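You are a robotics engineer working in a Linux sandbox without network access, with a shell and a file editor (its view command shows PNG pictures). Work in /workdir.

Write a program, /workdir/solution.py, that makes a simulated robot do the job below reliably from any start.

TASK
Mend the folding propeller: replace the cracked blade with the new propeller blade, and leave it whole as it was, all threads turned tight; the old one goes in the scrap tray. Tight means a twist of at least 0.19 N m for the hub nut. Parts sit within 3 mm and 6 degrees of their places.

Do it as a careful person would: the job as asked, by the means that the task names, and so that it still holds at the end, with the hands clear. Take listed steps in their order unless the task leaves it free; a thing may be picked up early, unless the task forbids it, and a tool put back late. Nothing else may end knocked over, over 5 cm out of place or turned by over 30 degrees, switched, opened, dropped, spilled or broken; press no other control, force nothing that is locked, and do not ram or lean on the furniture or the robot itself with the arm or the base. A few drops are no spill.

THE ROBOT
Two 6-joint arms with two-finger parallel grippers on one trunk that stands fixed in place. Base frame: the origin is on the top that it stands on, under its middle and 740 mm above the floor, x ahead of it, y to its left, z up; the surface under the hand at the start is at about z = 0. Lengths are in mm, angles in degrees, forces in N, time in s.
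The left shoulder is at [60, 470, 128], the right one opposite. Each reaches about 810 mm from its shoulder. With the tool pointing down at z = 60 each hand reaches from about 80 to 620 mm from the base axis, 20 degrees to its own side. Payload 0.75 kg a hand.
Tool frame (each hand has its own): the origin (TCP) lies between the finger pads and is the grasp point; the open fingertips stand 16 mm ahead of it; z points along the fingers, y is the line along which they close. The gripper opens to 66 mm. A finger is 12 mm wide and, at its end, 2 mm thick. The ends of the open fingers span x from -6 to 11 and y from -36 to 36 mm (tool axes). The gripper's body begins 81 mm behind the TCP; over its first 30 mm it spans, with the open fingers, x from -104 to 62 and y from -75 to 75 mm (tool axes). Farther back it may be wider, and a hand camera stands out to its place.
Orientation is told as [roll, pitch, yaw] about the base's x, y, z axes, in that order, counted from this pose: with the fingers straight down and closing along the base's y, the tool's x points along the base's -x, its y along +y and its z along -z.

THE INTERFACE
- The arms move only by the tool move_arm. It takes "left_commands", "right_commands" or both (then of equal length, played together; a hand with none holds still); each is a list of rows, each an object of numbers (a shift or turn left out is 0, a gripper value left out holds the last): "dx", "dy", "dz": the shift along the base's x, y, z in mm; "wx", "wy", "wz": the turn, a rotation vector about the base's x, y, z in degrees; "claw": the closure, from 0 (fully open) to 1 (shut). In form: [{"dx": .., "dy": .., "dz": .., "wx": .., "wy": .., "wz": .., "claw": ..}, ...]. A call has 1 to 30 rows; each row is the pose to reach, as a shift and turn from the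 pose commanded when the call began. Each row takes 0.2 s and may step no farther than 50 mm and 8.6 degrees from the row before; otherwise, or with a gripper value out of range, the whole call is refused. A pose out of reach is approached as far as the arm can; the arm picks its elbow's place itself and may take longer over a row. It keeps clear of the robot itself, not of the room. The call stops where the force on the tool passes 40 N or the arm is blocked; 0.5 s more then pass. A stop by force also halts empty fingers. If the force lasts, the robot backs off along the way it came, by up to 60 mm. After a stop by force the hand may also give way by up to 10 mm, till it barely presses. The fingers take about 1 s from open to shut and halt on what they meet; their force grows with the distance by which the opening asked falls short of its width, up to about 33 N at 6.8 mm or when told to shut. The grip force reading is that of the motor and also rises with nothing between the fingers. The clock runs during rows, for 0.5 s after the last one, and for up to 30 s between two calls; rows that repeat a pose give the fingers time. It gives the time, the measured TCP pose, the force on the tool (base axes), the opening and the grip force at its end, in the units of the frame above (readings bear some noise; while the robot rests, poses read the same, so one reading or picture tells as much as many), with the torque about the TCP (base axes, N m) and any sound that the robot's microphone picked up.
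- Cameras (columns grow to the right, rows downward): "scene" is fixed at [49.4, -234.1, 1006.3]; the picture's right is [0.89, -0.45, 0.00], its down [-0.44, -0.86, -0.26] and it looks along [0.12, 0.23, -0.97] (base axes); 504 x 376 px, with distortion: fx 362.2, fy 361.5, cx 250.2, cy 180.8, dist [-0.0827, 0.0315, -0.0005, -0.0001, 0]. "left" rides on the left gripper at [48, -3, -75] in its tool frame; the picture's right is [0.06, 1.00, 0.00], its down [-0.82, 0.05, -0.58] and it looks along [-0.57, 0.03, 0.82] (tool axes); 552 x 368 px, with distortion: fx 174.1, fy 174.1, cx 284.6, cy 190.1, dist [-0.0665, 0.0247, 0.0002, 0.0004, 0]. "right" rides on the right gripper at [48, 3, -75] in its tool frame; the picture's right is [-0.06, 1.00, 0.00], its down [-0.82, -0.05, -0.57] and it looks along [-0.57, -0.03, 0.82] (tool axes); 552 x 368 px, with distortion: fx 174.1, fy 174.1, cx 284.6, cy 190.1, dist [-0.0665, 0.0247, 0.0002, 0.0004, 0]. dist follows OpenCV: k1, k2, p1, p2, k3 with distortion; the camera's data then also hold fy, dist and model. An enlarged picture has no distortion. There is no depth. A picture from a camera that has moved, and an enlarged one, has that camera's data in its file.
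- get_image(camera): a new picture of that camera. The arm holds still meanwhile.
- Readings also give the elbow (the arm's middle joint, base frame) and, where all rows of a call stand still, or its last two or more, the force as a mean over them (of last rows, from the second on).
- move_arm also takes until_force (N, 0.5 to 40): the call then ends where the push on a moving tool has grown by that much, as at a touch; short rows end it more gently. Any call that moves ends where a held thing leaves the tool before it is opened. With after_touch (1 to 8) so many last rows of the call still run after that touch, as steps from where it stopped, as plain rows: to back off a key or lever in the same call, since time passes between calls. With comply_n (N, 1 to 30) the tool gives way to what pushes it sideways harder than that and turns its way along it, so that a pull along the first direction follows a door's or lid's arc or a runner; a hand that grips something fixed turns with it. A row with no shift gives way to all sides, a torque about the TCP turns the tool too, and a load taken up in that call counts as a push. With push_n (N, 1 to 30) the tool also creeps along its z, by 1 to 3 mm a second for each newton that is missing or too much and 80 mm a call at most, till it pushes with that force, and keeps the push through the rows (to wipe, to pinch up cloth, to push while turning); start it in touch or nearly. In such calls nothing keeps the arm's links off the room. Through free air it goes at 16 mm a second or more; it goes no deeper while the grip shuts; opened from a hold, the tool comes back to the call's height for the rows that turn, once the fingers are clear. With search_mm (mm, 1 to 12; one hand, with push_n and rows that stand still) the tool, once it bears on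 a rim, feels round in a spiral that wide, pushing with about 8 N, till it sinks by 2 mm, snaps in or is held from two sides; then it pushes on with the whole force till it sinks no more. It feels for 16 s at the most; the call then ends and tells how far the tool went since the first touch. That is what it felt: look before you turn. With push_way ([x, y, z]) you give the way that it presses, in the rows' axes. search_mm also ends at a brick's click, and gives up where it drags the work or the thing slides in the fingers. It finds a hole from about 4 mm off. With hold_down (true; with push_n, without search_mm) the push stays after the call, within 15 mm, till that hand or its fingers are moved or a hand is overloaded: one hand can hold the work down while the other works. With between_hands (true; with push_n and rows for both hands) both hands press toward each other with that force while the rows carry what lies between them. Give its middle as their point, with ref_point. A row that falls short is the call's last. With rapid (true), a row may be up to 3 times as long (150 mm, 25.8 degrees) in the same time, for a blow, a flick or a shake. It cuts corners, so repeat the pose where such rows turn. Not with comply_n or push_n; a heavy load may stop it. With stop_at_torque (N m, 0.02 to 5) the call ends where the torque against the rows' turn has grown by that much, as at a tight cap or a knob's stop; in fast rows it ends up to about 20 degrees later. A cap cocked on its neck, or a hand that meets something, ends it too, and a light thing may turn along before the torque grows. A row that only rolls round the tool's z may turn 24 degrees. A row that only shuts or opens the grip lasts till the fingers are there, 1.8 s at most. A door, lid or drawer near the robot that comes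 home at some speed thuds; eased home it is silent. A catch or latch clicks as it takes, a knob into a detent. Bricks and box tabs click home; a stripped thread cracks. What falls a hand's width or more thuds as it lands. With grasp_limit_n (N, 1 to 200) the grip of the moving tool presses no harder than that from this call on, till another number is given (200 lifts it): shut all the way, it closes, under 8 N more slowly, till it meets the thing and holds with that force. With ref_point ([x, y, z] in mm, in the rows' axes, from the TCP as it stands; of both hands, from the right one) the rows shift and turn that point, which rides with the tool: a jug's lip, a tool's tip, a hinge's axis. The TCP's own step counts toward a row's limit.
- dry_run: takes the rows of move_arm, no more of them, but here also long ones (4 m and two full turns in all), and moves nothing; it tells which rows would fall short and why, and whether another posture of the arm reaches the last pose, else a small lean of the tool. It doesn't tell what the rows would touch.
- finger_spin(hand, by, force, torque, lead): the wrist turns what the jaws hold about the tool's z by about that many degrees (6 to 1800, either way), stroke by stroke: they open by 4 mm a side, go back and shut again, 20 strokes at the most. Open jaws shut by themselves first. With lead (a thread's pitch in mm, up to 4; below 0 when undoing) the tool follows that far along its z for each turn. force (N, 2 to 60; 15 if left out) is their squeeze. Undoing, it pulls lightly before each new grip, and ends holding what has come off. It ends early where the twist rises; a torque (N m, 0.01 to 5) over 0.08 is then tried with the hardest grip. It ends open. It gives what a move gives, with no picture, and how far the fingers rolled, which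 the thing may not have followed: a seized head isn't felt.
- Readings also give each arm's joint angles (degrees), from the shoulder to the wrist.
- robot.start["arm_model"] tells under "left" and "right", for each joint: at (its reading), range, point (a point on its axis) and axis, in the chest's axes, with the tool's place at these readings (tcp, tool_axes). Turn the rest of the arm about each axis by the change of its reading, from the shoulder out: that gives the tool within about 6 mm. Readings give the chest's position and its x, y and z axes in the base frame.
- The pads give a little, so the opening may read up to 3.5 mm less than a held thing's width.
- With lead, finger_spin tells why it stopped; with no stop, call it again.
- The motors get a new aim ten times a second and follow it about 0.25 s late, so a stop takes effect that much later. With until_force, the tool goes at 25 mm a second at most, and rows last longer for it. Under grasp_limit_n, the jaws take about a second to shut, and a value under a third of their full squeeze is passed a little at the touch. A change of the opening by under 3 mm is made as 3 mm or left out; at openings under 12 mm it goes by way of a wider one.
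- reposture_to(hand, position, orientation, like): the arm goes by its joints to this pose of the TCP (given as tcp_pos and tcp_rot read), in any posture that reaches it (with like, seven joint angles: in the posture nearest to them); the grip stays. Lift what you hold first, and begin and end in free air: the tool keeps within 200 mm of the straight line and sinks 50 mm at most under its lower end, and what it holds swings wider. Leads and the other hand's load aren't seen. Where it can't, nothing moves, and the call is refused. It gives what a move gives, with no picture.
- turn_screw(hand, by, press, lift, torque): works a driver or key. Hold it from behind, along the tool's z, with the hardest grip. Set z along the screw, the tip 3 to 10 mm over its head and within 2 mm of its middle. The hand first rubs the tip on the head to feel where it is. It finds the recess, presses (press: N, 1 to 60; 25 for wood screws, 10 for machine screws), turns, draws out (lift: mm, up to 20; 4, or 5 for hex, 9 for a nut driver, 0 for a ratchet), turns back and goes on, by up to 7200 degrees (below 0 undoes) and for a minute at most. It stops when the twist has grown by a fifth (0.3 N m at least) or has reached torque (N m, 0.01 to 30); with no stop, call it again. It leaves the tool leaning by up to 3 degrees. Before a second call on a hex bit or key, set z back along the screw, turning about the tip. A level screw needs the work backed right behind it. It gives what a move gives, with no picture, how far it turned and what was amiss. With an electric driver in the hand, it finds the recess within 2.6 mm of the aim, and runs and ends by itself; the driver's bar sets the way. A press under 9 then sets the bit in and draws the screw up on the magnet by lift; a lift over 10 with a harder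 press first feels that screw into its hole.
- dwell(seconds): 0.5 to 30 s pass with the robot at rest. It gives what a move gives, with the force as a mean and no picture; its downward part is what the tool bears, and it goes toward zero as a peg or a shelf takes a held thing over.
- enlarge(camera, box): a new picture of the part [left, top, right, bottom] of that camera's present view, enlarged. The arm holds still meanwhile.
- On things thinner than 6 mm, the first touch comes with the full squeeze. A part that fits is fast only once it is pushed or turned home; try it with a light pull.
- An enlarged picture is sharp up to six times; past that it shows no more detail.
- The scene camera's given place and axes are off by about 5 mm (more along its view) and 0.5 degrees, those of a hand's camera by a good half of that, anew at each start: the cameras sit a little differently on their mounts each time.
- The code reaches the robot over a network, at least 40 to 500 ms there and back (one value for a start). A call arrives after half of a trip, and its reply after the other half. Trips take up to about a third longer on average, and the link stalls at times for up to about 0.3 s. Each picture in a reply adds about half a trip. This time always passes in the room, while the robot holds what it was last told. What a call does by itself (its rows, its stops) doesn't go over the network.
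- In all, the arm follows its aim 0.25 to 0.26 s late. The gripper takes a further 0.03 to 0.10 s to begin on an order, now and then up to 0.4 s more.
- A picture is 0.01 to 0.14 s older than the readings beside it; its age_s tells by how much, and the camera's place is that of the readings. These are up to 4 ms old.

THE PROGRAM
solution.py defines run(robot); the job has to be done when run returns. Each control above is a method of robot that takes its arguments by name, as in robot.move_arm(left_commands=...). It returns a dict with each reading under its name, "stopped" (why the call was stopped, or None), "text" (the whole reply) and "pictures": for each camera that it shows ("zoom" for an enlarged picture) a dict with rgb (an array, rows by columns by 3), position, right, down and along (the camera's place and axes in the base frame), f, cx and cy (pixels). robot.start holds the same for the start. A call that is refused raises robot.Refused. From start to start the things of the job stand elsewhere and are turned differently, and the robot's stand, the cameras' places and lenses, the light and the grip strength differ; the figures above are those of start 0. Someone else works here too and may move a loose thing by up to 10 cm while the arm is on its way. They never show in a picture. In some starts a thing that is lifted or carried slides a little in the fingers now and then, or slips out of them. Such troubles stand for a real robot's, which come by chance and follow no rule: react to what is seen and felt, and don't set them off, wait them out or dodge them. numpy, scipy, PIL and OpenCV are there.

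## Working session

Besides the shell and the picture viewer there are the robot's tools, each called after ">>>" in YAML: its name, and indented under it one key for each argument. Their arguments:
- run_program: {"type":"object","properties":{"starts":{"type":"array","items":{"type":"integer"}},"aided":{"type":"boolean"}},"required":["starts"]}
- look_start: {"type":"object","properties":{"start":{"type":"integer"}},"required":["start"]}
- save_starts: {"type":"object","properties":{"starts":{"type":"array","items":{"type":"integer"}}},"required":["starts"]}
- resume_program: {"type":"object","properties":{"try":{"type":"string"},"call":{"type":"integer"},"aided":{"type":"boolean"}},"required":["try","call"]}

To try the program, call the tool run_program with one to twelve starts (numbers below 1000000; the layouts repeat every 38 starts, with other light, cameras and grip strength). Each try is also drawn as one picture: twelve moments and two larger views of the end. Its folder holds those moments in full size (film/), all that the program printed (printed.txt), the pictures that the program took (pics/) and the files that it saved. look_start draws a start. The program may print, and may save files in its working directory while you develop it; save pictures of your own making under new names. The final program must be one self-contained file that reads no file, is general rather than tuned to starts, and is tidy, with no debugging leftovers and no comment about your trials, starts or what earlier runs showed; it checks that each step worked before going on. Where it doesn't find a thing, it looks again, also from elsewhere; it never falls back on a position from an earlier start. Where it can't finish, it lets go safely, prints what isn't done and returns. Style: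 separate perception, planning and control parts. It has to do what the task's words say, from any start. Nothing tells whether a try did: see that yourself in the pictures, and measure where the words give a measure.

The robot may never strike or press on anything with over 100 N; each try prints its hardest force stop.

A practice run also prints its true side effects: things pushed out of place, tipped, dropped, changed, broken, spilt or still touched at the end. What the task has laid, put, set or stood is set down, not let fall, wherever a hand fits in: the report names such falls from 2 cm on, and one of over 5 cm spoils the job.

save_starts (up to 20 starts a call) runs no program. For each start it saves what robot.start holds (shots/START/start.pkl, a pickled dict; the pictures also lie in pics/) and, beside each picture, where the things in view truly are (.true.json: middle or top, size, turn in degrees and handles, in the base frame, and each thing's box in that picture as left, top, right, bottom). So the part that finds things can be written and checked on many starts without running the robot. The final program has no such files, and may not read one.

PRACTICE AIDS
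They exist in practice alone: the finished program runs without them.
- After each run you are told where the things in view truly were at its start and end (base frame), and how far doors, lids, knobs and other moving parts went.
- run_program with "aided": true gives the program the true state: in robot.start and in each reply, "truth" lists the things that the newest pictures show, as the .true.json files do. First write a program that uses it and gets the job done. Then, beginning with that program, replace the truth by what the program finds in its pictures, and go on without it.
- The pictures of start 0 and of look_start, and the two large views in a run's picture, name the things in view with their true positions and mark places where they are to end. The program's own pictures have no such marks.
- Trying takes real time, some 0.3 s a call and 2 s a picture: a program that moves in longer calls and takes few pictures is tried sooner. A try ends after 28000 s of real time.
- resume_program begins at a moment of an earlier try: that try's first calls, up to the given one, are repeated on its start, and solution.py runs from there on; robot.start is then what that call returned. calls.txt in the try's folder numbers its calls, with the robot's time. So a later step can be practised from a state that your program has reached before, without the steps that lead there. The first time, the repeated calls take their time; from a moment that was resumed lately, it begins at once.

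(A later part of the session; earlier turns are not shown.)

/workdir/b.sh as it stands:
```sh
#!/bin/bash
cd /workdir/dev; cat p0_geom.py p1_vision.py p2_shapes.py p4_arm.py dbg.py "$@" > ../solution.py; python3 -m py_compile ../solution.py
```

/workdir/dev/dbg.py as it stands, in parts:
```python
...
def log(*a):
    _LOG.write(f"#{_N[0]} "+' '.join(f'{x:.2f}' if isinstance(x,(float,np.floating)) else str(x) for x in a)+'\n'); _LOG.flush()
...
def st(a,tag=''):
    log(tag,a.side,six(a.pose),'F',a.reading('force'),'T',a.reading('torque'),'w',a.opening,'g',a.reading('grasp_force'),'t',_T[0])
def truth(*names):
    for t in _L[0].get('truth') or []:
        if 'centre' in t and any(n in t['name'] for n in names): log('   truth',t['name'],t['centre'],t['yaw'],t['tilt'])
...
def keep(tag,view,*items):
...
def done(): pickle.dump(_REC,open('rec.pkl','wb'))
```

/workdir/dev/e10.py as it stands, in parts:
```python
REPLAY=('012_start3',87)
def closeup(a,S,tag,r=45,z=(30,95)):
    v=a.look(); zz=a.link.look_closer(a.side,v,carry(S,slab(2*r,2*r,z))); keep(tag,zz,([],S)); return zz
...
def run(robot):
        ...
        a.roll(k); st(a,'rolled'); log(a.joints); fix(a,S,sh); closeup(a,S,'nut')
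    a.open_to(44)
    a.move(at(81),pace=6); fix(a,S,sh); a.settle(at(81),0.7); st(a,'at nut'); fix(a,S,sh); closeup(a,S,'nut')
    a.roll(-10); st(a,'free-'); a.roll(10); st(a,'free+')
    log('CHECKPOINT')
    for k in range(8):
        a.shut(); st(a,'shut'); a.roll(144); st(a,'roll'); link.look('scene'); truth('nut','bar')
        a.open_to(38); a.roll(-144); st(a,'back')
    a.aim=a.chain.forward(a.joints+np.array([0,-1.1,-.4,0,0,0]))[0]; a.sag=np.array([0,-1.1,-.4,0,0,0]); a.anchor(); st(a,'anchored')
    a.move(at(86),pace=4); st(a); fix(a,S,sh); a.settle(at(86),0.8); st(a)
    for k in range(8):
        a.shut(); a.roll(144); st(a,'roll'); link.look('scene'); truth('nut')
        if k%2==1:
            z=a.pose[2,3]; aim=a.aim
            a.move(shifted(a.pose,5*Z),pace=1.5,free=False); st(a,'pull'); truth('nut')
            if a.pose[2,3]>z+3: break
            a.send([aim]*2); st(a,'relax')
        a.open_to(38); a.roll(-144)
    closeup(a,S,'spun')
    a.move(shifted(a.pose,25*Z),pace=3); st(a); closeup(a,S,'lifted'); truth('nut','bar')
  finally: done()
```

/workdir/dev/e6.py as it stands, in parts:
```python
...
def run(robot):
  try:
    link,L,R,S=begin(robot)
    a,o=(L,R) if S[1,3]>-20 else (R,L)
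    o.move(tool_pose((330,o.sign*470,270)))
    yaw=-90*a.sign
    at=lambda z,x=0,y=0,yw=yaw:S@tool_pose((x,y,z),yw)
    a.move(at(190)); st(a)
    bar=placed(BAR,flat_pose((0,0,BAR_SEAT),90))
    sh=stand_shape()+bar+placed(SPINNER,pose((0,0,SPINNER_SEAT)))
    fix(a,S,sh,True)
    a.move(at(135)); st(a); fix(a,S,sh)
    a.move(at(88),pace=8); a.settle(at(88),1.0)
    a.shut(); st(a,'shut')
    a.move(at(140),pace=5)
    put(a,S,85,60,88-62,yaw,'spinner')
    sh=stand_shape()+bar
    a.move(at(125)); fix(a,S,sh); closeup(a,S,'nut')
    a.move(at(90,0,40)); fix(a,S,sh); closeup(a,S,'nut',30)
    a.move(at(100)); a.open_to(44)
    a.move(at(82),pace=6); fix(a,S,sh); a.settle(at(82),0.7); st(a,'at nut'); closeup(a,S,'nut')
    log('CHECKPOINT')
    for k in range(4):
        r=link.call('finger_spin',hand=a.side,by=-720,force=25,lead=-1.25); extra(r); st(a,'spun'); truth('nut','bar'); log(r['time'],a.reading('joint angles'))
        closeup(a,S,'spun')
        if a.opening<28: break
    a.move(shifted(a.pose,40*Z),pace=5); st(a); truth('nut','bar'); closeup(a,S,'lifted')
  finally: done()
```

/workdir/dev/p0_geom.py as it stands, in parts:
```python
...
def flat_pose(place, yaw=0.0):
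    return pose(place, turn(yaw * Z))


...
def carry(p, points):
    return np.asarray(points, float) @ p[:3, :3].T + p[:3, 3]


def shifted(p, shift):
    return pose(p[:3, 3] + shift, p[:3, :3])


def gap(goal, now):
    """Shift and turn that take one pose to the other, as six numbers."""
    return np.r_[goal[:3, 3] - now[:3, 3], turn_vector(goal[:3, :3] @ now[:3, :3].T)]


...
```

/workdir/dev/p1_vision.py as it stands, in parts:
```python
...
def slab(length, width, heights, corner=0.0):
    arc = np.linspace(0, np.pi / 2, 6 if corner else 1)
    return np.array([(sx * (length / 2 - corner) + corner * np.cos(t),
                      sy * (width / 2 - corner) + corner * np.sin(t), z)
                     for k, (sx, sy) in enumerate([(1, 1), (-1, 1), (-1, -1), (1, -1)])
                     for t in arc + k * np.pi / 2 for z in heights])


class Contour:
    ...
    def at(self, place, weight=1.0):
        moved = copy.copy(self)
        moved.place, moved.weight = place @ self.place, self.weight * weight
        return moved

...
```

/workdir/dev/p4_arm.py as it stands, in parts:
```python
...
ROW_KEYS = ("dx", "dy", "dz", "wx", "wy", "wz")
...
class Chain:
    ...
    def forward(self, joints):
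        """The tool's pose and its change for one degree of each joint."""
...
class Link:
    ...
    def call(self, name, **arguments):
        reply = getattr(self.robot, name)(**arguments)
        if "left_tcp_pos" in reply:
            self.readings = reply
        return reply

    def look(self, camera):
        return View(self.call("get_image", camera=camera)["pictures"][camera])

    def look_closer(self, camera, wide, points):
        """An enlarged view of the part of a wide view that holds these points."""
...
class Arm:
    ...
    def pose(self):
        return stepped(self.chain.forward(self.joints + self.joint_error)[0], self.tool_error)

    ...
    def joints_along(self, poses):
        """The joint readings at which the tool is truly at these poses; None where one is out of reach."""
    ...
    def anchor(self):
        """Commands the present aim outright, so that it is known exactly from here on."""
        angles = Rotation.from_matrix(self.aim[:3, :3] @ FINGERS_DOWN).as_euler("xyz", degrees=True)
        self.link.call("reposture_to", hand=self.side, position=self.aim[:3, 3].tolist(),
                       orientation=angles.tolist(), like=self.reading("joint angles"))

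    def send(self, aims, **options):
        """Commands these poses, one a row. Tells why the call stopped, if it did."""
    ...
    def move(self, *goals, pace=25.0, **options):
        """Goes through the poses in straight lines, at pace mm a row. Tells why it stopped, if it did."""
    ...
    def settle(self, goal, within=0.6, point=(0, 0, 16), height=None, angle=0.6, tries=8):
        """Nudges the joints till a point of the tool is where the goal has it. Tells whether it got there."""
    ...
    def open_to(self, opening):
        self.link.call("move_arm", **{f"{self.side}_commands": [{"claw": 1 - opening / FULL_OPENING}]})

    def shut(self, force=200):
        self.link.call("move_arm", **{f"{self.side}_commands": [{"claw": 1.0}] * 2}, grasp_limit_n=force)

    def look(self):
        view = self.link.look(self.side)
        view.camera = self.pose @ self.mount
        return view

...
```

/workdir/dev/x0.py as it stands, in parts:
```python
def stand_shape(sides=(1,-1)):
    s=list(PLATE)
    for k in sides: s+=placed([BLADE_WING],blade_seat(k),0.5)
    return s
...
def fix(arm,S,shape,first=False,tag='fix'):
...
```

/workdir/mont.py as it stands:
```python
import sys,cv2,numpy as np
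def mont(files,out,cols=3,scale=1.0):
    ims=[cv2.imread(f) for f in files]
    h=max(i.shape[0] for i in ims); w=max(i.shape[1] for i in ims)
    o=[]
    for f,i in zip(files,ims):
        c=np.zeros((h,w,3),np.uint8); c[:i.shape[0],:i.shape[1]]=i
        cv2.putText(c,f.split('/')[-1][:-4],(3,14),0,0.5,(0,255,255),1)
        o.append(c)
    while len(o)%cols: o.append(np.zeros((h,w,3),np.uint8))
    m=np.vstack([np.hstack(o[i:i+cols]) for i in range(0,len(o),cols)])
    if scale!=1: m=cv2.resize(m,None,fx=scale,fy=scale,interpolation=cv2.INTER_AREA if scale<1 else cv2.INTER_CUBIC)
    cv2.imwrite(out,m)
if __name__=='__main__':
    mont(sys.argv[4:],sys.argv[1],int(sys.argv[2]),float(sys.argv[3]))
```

View /tmp/m.png

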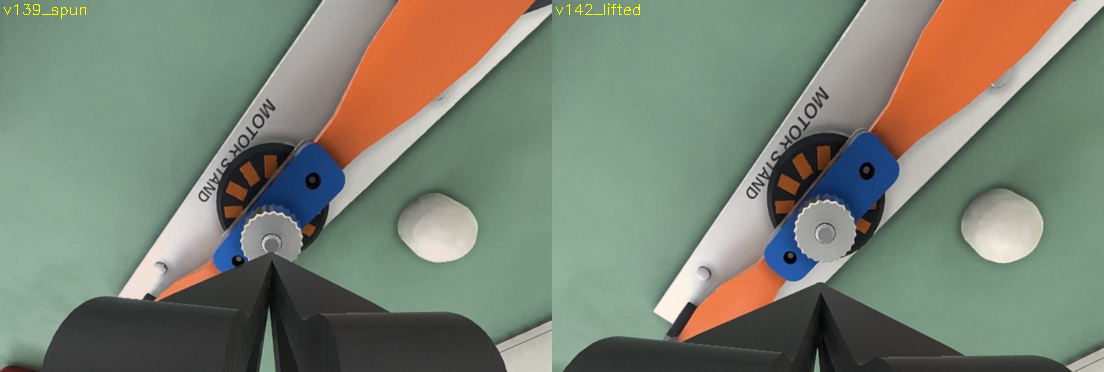

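```bash
cd /workdir; python3 - <<'E'
s=open('/workdir/dev/e9.py').read()
s="REPLAY=('012_start3',87)\n"+'''
def strokes(a,angle,n,rise):
    rows=[]; aim=a.aim
    k=int(np.ceil(abs(angle)/24.01))
    def row(p,**c): rows.append({**dict(zip(ROW_KEYS,map(float,gap(p,a.aim)))),**c})
    for _ in range(n):
        row(aim,claw=1.0)
        for i in range(1,k+1): row(aim@flat_pose((0,0,0),-angle*i/k*0.995))
        row(aim@flat_pose((0,0,0),-angle*0.995),claw=1-35/66)
        for i in range(k-1,-1,-1): row(aim@flat_pose((0,0,0),-angle*i/k*0.995))
    a.link.call('move_arm',**{a.side+'_commands':rows})
def rest(a,goal=None):
    j=a.joints if goal is None else a.joints_along([goal])[0]
    a.send([a.chain.forward(j+a.sag)[0]])
'''+s.replace("    closeup(a,S,'spun')\n",'''    a.aim=a.chain.forward(a.joints+np.array([0,-1.1,-.4,0,0,0]))[0]; a.sag=np.array([0,-1.1,-.4,0,0,0]); a.anchor(); st(a,'anchored')
    a.move(at(86),pace=4); st(a); fix(a,S,sh); a.settle(at(86),0.8); st(a)
    for k in range(14):
        rest(a,at(86+k)); strokes(a,144,2,0); st(a,'strokes')
        if k%2: link.look('scene'); truth('nut')
    closeup(a,S,'spun'); a.shut()
    a.move(shifted(a.pose,5*Z),pace=3,free=False); st(a); closeup(a,S,'lifted'); truth('nut','bar')
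''')
open('/workdir/dev/e10.py','w').write(s)
E
./b.sh x0.py e10.py
```

```text
(no output)
```

>>> resume_program:
  try: "012_start3"
  call: 87
  aided: true

```text
start 3: the program ran to its end; ended at 233 s after 48 calls; force stops 0; side effects: none; picture: runs/014_start3/film.png
truly, at the start (base frame, mm): propeller blade middle [269.0, 372.0, 28.0], turned -5.0 degrees; propeller blade middle [215.0, 153.0, 49.0], turned 90.0 degrees; clamp bar middle [215.0, 50.0, 57.0], turned -90.0 degrees; spinner middle [215.0, 50.0, 85.0], turned -90.0 degrees; cracked blade middle [215.0, -53.0, 49.0], turned -90.0 degrees; scrap tray top [247.0, -273.0, 4.0], turned -72.0 degrees; blade rest middle [267.0, 372.0, 12.0], turned -95.0 degrees; leaflet middle [549.0, 48.0, 133.0], turned -94.0 degrees; scrap tray middle [247.0, -273.0, 14.0], turned -72.0 degrees; parts bin middle [550.0, 390.0, 30.0], turned -90.0 degrees; copper link middle [-20.0, -150.0, 8.0], turned -90.0 degrees; parts bin middle [550.0, 560.0, 30.0], turned -90.0 degrees
truly, at the end (base frame, mm): propeller blade middle [269.0, 372.0, 28.0], turned -5.0 degrees; propeller blade middle [215.0, 153.0, 49.0], turned 90.0 degrees; clamp bar middle [215.0, 50.0, 58.0], turned -90.0 degrees; hub nut middle [215.0, 50.0, 77.0], turned -75.0 degrees; spinner middle [305.0, 108.0, 23.0], turned -90.0 degrees; cracked blade middle [215.0, -53.0, 49.0], turned -90.0 degrees; scrap tray top [247.0, -273.0, 4.0], turned -72.0 degrees; copper link middle [-20.0, -150.0, 8.0], turned -90.0 degrees; leaflet middle [549.0, 48.0, 133.0], turned -94.0 degrees; scrap tray middle [247.0, -273.0, 14.0], turned -72.0 degrees; blade rest middle [267.0, 372.0, 12.0], turned -95.0 degrees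; field case middle [570.0, -380.0, 38.0], turned -90.0 degrees
```

```bash
cd /workdir; D=$(ls -d runs/* | tail -1); echo $D; sed -n '/^#87/,$p' $D/log.txt | cut -c1-200; python3 mont.py /tmp/m.png 2 1 $D/v*_spun.png $D/v*_lifted.png
```

```text
runs/014_start3
#87 back left [220.92  59.12  90.34   0.79  -1.12 -89.75] F [2.2, -5.8, -1.1] T [0.26, 0.05, 0.02] w 38.30 g 0.00 t 104.00
#88 anchored left [220.84  58.8   90.56   0.7   -1.23 -89.84] F [-1.6, 0.9, -1.7] T [-0.14, -0.14, -0.09] w 38.30 g 0.10 t 106.20
#89  left [219.57  59.92  84.96  -0.33   0.15 -90.98] F [-7.8, 16.8, -2.5] T [-0.33, -0.21, -0.01] w 38.30 g 0.10 t 107.30
#90 fix [-0.02 -0.18 -0.27  0.05  0.07 -0.03] 0.53 275 [0.06 0.17 0.19 0.13 0.08 0.05]
#94  left [219.65  59.6   85.04  -0.09   0.02 -91.  ] F [6.5, -18.9, 0.4] T [0.28, 0.2, 0.04] w 38.30 g 0.00 t 111.20
#96 strokes left [220.65  59.4   86.22  -0.03  -0.02 -89.91] F [1.3, -2.8, -0.8] T [-0.19, 0.04, 0.04] w 35.10 g 0.00 t 119.70
#98 strokes left [220.48  58.7   87.21   0.08  -0.12 -90.12] F [1.3, -3.5, -0.4] T [-0.05, -0.01, -0.04] w 35.40 g 0.10 t 128.30
#99    truth hub nut [215.0, 50.0, 75.0] 119.00 0
#101 strokes left [220.15  59.05  88.42  -0.13  -0.03 -89.93] F [-0.8, 0.1, -1.2] T [-0.03, 0.01, 0.05] w 35.40 g 0.10 t 136.90
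#103 strokes left [220.    58.07  89.39   0.07  -0.21 -89.93] F [-1.3, 0.7, -0.9] T [-0.16, -0.08, -0.05] w 34.80 g 0.00 t 145.20
#104    truth hub nut [215.0, 50.0, 77.0] -75.00 0
#106 strokes left [220.44  59.07  89.96   0.06  -0.02 -90.05] F [0.7, -2.5, 0.1] T [0.28, 0.14, 0.02] w 35.10 g 0.10 t 153.50
#108 strokes left [220.04  58.93  90.86  -0.05   0.08 -89.96] F [-0.5, -0.7, -0.7] T [0.03, 0.14, 0.03] w 35.40 g 0.00 t 161.80
#109    truth hub nut [215.0, 50.0, 77.0] 63.00 0
#111 strokes left [220.23  59.21  91.57  -0.14  -0.03 -89.86] F [-2.7, 6.0, -3.3] T [-0.36, -0.01, 0.03] w 34.80 g 0.10 t 170.10
#113 strokes left [220.32  59.22  92.14  -0.05  -0.02 -89.87] F [-0.8, 1.2, -0.8] T [-0.05, 0.07, 0.04] w 35.10 g 0.00 t 178.60
#114    truth hub nut [215.0, 50.0, 77.0] -149.00 0
#116 strokes left [220.32  59.1   93.72  -0.05  -0.02 -89.88] F [0.5, -0.8, -0.3] T [0.09, 0.15, 0.04] w 35.40 g 0.20 t 187.20
#118 strokes left [219.87  59.77  94.7   -0.15   0.23 -90.61] F [-1.0, -0.3, -2.8] T [-0.02, -0.11, -0.01] w 35.40 g 0.20 t 195.40
#119    truth hub nut [215.0, 50.0, 77.0] -1.00 0
#121 strokes left [220.01  58.96  95.82  -0.15  -0.04 -90.  ] F [-1.7, 5.4, -2.9] T [-0.35, -0.01, 0.05] w 34.80 g 0.00 t 203.60
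#123 strokes left [220.61  58.88  96.18   0.05  -0.03 -90.11] F [-0.7, 0.0, -2.1] T [-0.31, -0.11, -0.08] w 35.10 g 0.10 t 211.70
#124    truth hub nut [215.0, 50.0, 77.0] 140.00 0
#126 strokes left [220.01  58.64  97.68  -0.06  -0.03 -89.92] F [-2.4, 6.7, -3.4] T [-0.36, -0.05, -0.03] w 34.50 g 0.00 t 220.40
#128 strokes left [220.39  58.83  98.56  -0.06   0.06 -90.14] F [-0.4, -0.5, -1.0] T [0.13, 0.07, 0.05] w 35.10 g 0.00 t 228.80
#129    truth hub nut [215.0, 50.0, 77.0] -69.00 0
#133 STOPPED move_arm stopped in row 2 (left hand): the held thing left the tool; the commanded pose is now the measured one
#133  left [221.57  58.37 105.06   0.13   0.04 -90.61] F [2.6, -6.7, 3.1] T [0.3, 0.22, -0.01] w 0.00 g 25.40 t 232.70
#135    truth clamp bar [215.0, 50.0, 58.0] -90.00 0
#135    truth hub nut [215.0, 50.0, 77.0] -75.00 0
```

View /tmp/m.png

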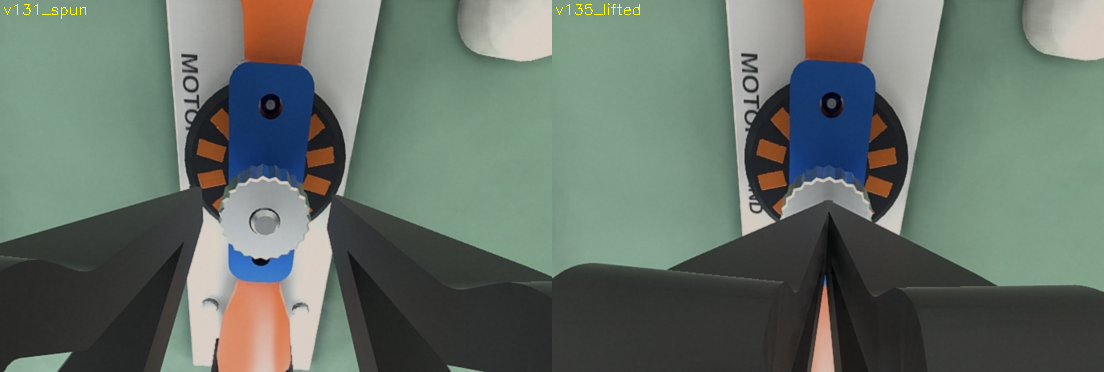

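```bash
cd /workdir; head -4 runs/014_start3/calls.txt; tail -3 runs/014_start3/calls.txt; wc -l runs/014_start3/calls.txt
```

```text
1 0.2 s enlarge
2 4.7 s move_arm
3 5.0 s dry_run
4 6.0 s reposture_to
133 232.7 s move_arm
134 232.8 s get_image
135 233.1 s enlarge
135 runs/014_start3/calls.txt
```

```bash
cd /workdir; python3 - <<'E'
s=open('/workdir/dev/e10.py').read()
s=s.replace("REPLAY=('012_start3',87)","REPLAY=('014_start3',103)").replace("range(14)","range(4)").replace("if k%2: link","if k==1: link")
i=s.index("    closeup(a,S,'spun'); a.shut()")
s=s[:i]+'''    def down(x,y,z,tag,w):
        a.move(at(135,x,y),at(z+12,x,y)); fix(a,S,stand_shape()); st(a,'above')
        a.move(at(z,x,y),pace=3,free=False); st(a,'down')
        a.move(at(z-3,x,y),pace=3,free=False); st(a,'down'); link.look('scene'); truth(tag); closeup(a,S@pose((x,y,0)),tag+'_put',45,(0,30))
        a.open_to(w); a.move(at(70,x,y),pace=8); link.look('scene'); truth(tag); closeup(a,S@pose((x,y,0)),tag+'_put',45,(0,30))
    a.shut(); st(a,'shut'); closeup(a,S,'held',25,(60,90))
    a.move(at(97),pace=1.5,free=False); st(a,'lift'); truth('nut')
    a.move(at(125),pace=4); st(a,'lift'); closeup(a,S,'held',30,(60,125)); truth('nut')
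    down(85,-10,19.5,'nut',45)
    a.move(at(135,85,-10),at(120),at(100,0,30)); fix(a,S,sh); closeup(a,S,'bare',40)
    a.move(at(110)); a.move(at(80),pace=6); fix(a,S,sh); a.move(at(70.5),pace=3); log(a.settle(at(70.5),0.8)); st(a); closeup(a,S,'bar',40)
    a.shut(); st(a,'shut'); closeup(a,S,'bar',40)
    for z in (76,85,95,115):
        a.move(at(z),pace=2,free=False); st(a,'lift'); link.look('scene'); truth('bar','blade')
    closeup(a,S,'bar_held',45,(60,110))
    down(85,-90,17.5,'bar',45)
    a.move(at(135,85,-90),at(120)); fix(a,S,stand_shape()); closeup(a,S,'bare',40)
    a.move(at(110,0,-44),at(75,0,-44),pace=8); fix(a,S,stand_shape()); a.open_to(36)
    a.move(at(60,0,-47),pace=3); log(a.settle(at(60,0,-47),0.8)); st(a); closeup(a,S@pose((0,-30,0)),'neck',30,(40,60))
    log('CHECKPOINT')
    a.shut(); st(a,'shut'); closeup(a,S@pose((0,-30,0)),'neck',30,(40,60))
    for z in (65,72,80,95):
        a.move(at(z,0,-47),pace=2,free=False); st(a,'lift'); link.look('scene'); truth('blade')
    closeup(a,S@pose((0,-30,0)),'blade_held',35,(40,90)); keep('wide',a.look())
    a.move(at(110,50,-47)); closeup(a,S@pose((0,-20,0)),'bare',35,(40,90)); keep('wide',a.look())
    w=link.look('scene'); keep('scene',link.look_closer('scene',w,carry(S,slab(100,100,(0,100)))))
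    keep('scene',link.look_closer('scene',w,carry(S@pose((0,-130,0)),slab(100,100,(0,100)))))
  finally: done()
'''
open('/workdir/dev/e11.py','w').write(s)
E
./b.sh x0.py e11.py
```

```text
(no output)
```

>>> resume_program:
  try: "014_start3"
  call: 103
  aided: true

```text
start 3: the program ran to its end; ended at 219 s after 87 calls; force stops 0; side effects: blade worn is still touched; picture: runs/015_start3/film.png
truly, at the start (base frame, mm): propeller blade middle [269.0, 372.0, 28.0], turned -5.0 degrees; propeller blade middle [215.0, 153.0, 49.0], turned 90.0 degrees; clamp bar middle [215.0, 50.0, 57.0], turned -90.0 degrees; spinner middle [215.0, 50.0, 85.0], turned -90.0 degrees; cracked blade middle [215.0, -53.0, 49.0], turned -90.0 degrees; scrap tray top [247.0, -273.0, 4.0], turned -72.0 degrees; blade rest middle [267.0, 372.0, 12.0], turned -95.0 degrees; leaflet middle [549.0, 48.0, 133.0], turned -94.0 degrees; scrap tray middle [247.0, -273.0, 14.0], turned -72.0 degrees; parts bin middle [550.0, 390.0, 30.0], turned -90.0 degrees; copper link middle [-20.0, -150.0, 8.0], turned -90.0 degrees; parts bin middle [550.0, 560.0, 30.0], turned -90.0 degrees
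truly, at the end (base frame, mm): propeller blade middle [269.0, 372.0, 28.0], turned -5.0 degrees; propeller blade middle [215.0, 153.0, 49.0], turned 90.0 degrees; clamp bar middle [302.0, -43.0, 5.0], turned -90.0 degrees; hub nut middle [300.0, 38.0, 8.0], turned -75.0 degrees; spinner middle [305.0, 108.0, 23.0], turned -90.0 degrees; cracked blade middle [264.0, -51.0, 100.0], turned -90.0 degrees; scrap tray top [247.0, -273.0, 4.0], turned -72.0 degrees; leaflet middle [549.0, 48.0, 133.0], turned -94.0 degrees; scrap tray middle [247.0, -273.0, 14.0], turned -72.0 degrees; copper link middle [-20.0, -150.0, 8.0], turned -90.0 degrees; field case middle [570.0, -380.0, 38.0], turned -90.0 degrees; blade rest middle [267.0, 372.0, 12.0], turned -95.0 degrees
```

```bash
cd /workdir; D=$(ls -d runs/* | tail -1); echo $D; sed -n '/^#103/,$p' $D/log.txt | grep -v "propeller blade" | cut -c1-200; python3 mont.py /tmp/m.png 3 1 $(ls $D/v1*.png | grep -v fix | head -9);  python3 mont.py /tmp/m2.png 3 1 $(ls $D/v1*.png | grep -v fix | tail -n +10)
```

```text
runs/015_start3
#103 strokes left [220.    58.07  89.39   0.07  -0.21 -89.93] F [-1.3, 0.7, -0.9] T [-0.16, -0.08, -0.05] w 34.80 g 0.00 t 145.20
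#104 shut left [220.27  58.47  89.47   0.09  -0.14 -90.54] F [-2.1, 2.9, 0.1] T [-0.39, -0.03, -0.01] w 24.10 g 33.20 t 148.10
#107 lift left [220.42  58.67  94.81  -0.05   0.14 -90.61] F [-0.7, -2.1, -10.5] T [-0.39, -0.17, -0.03] w 24.10 g 33.10 t 150.60
#107    truth hub nut [215.0, 51.0, 83.0] -75.00 0
#108 lift left [220.22  60.38 127.11  -0.08  -0.3  -90.88] F [-0.9, 1.1, -9.3] T [-0.37, -0.21, -0.01] w 24.10 g 32.90 t 152.90
#110    truth hub nut [215.0, 52.0, 115.0] -75.00 0
#112 fix [ 0.41  0.03 -1.16 -0.05  0.09  0.04] 0.49 25 [0.36 3.   0.98 0.9  0.97 0.43]
#112 above left [306.03  49.42  29.46  -0.07   0.22 -90.33] F [2.7, -3.8, 5.9] T [0.24, 0.22, 0.07] w 24.10 g 33.50 t 155.90
#113 down left [305.69  47.74  20.21   0.08  -0.07 -90.74] F [5.3, -7.5, 14.7] T [0.41, 0.11, 0.02] w 24.10 g 32.90 t 157.70
#114 down left [305.65  47.19  20.34   0.22  -0.57 -90.8 ] F [5.9, -9.9, 19.5] T [0.51, 0.23, 0.05] w 24.10 g 32.70 t 158.80
#115    truth hub nut [300.0, 39.0, 8.0] -75.00 0
#120    truth hub nut [300.0, 38.0, 8.0] -75.00 0
#124 fix [ 0.52  0.25  1.44 -0.02 -0.1  -0.05] 0.70 413 [0.06 0.3  0.24 0.13 0.08 0.04]
#129 fix [-0.59  0.08 -0.69 -0.    0.03  0.06] 0.67 346 [0.06 0.17 0.17 0.13 0.07 0.04]
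#132 True
#132  left [220.24  60.1   69.47  -0.09   0.1  -90.52] F [0.3, 1.7, 2.9] T [0.21, 0.14, 0.0] w 45.20 g 0.10 t 173.50
#135 shut left [220.14  60.1   69.17  -0.1    0.2  -90.53] F [0.7, -0.5, 7.1] T [0.16, 0.19, 0.03] w 23.20 g 33.10 t 175.50
#138 lift left [221.    59.53  75.86  -0.01   0.28 -91.  ] F [2.6, -4.8, -6.6] T [-0.06, 0.03, 0.02] w 23.20 g 33.30 t 177.50
#139    truth clamp bar [215.0, 49.0, 65.0] -90.00 0
#139    truth cracked blade [215.0, -53.0, 49.0] -90.00 0
#139    truth blade rest [267.0, 372.0, 12.0] -95.00 0
#140 lift left [220.53  59.49  85.43  -0.14   0.27 -90.89] F [-1.7, 2.3, -10.3] T [-0.28, -0.23, -0.08] w 23.20 g 33.30 t 179.40
#141    truth clamp bar [215.0, 49.0, 74.0] -90.00 0
#141    truth cracked blade [215.0, -53.0, 49.0] -90.00 0
#141    truth blade rest [267.0, 372.0, 12.0] -95.00 0
#142 lift left [220.48  59.53  98.     0.24  -0.29 -90.37] F [0.9, 2.8, -9.8] T [-0.34, 0.0, -0.04] w 23.20 g 33.50 t 181.40
#143    truth clamp bar [214.0, 49.0, 87.0] -90.00 1
#143    truth cracked blade [215.0, -53.0, 49.0] -90.00 0
#143    truth blade rest [267.0, 372.0, 12.0] -95.00 0
#144 lift left [220.16  59.84 118.54   0.19  -0.14 -90.98] F [-1.8, 2.6, -9.4] T [-0.3, -0.14, 0.02] w 23.20 g 33.20 t 184.10
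#145    truth clamp bar [214.0, 50.0, 108.0] -90.00 0
#145    truth cracked blade [215.0, -53.0, 49.0] -90.00 0
#145    truth blade rest [267.0, 372.0, 12.0] -95.00 0
#149 fix [-3.29  2.76 -1.89  0.03  0.03  0.23] 0.45 40 [0.38 0.93 0.78 0.73 0.94 0.41]
#149 above left [300.89 -27.39  26.62  -0.36   0.04 -90.1 ] F [2.6, -6.3, 5.3] T [0.25, 0.16, -0.03] w 23.20 g 33.00 t 187.80
#150 down left [305.8  -32.17  16.7   -0.22  -0.19 -90.59] F [-13.4, 25.3, 0.2] T [0.12, 0.12, 0.06] w 23.20 g 32.70 t 189.60
#151 down left [306.79 -32.28  16.98   0.37  -0.15 -90.5 ] F [12.3, -27.0, 3.2] T [0.45, 0.33, 0.03] w 23.20 g 32.90 t 190.50
#152    truth clamp bar [302.0, -43.0, 5.0] -90.00 1
#157    truth clamp bar [302.0, -43.0, 5.0] -90.00 0
#161 fix [ 2.24 -1.25  2.16  0.08  0.06 -0.3 ] 0.81 304 [0.07 0.39 0.32 0.17 0.13 0.04]
#165 fix [-1.28  0.36 -0.91 -0.04 -0.07  0.01] 0.64 181 [0.07 0.38 0.26 0.17 0.14 0.06]
#167 True
#167  left [219.7   12.9   60.73   0.19  -0.04 -90.92] F [-6.1, 17.2, -0.4] T [0.29, 0.17, 0.07] w 36.00 g 0.00 t 204.60
#169 CHECKPOINT
#170 shut left [220.43  10.3   60.68   0.33  -0.64 -90.99] F [-3.4, 6.6, 2.5] T [0.08, -0.05, 0.0] w 18.80 g 32.40 t 206.50
#173 lift left [220.16  11.1   63.95   0.09  -0.25 -90.74] F [0.6, -2.6, -11.0] T [-0.47, -0.14, -0.1] w 18.80 g 33.20 t 208.30
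#174    truth cracked blade [215.0, -52.0, 52.0] -90.00 0
#174    truth blade rest [267.0, 372.0, 12.0] -95.00 0
#175 lift left [220.32  11.    71.35   0.07  -0.25 -90.71] F [0.7, -6.7, -11.8] T [-0.54, -0.14, -0.02] w 18.80 g 33.00 t 210.20
#176    truth cracked blade [215.0, -52.0, 60.0] -90.00 0
#176    truth blade rest [267.0, 372.0, 12.0] -95.00 0
#177 lift left [219.32  14.48  82.43  -0.09   0.34 -90.64] F [0.6, 0.6, -8.8] T [-0.31, -0.07, -0.01] w 18.80 g 33.00 t 212.20
#178    truth cracked blade [214.0, -48.0, 71.0] -90.00 0
#178    truth blade rest [267.0, 372.0, 12.0] -95.00 0
#179 lift left [220.23  13.49  95.5   -0.08  -0.07 -90.73] F [-0.1, 3.4, -9.0] T [-0.29, -0.19, -0.02] w 18.80 g 33.10 t 214.50
#180    truth cracked blade [215.0, -50.0, 85.0] -90.00 0
#180    truth blade rest [267.0, 372.0, 12.0] -95.00 0
```

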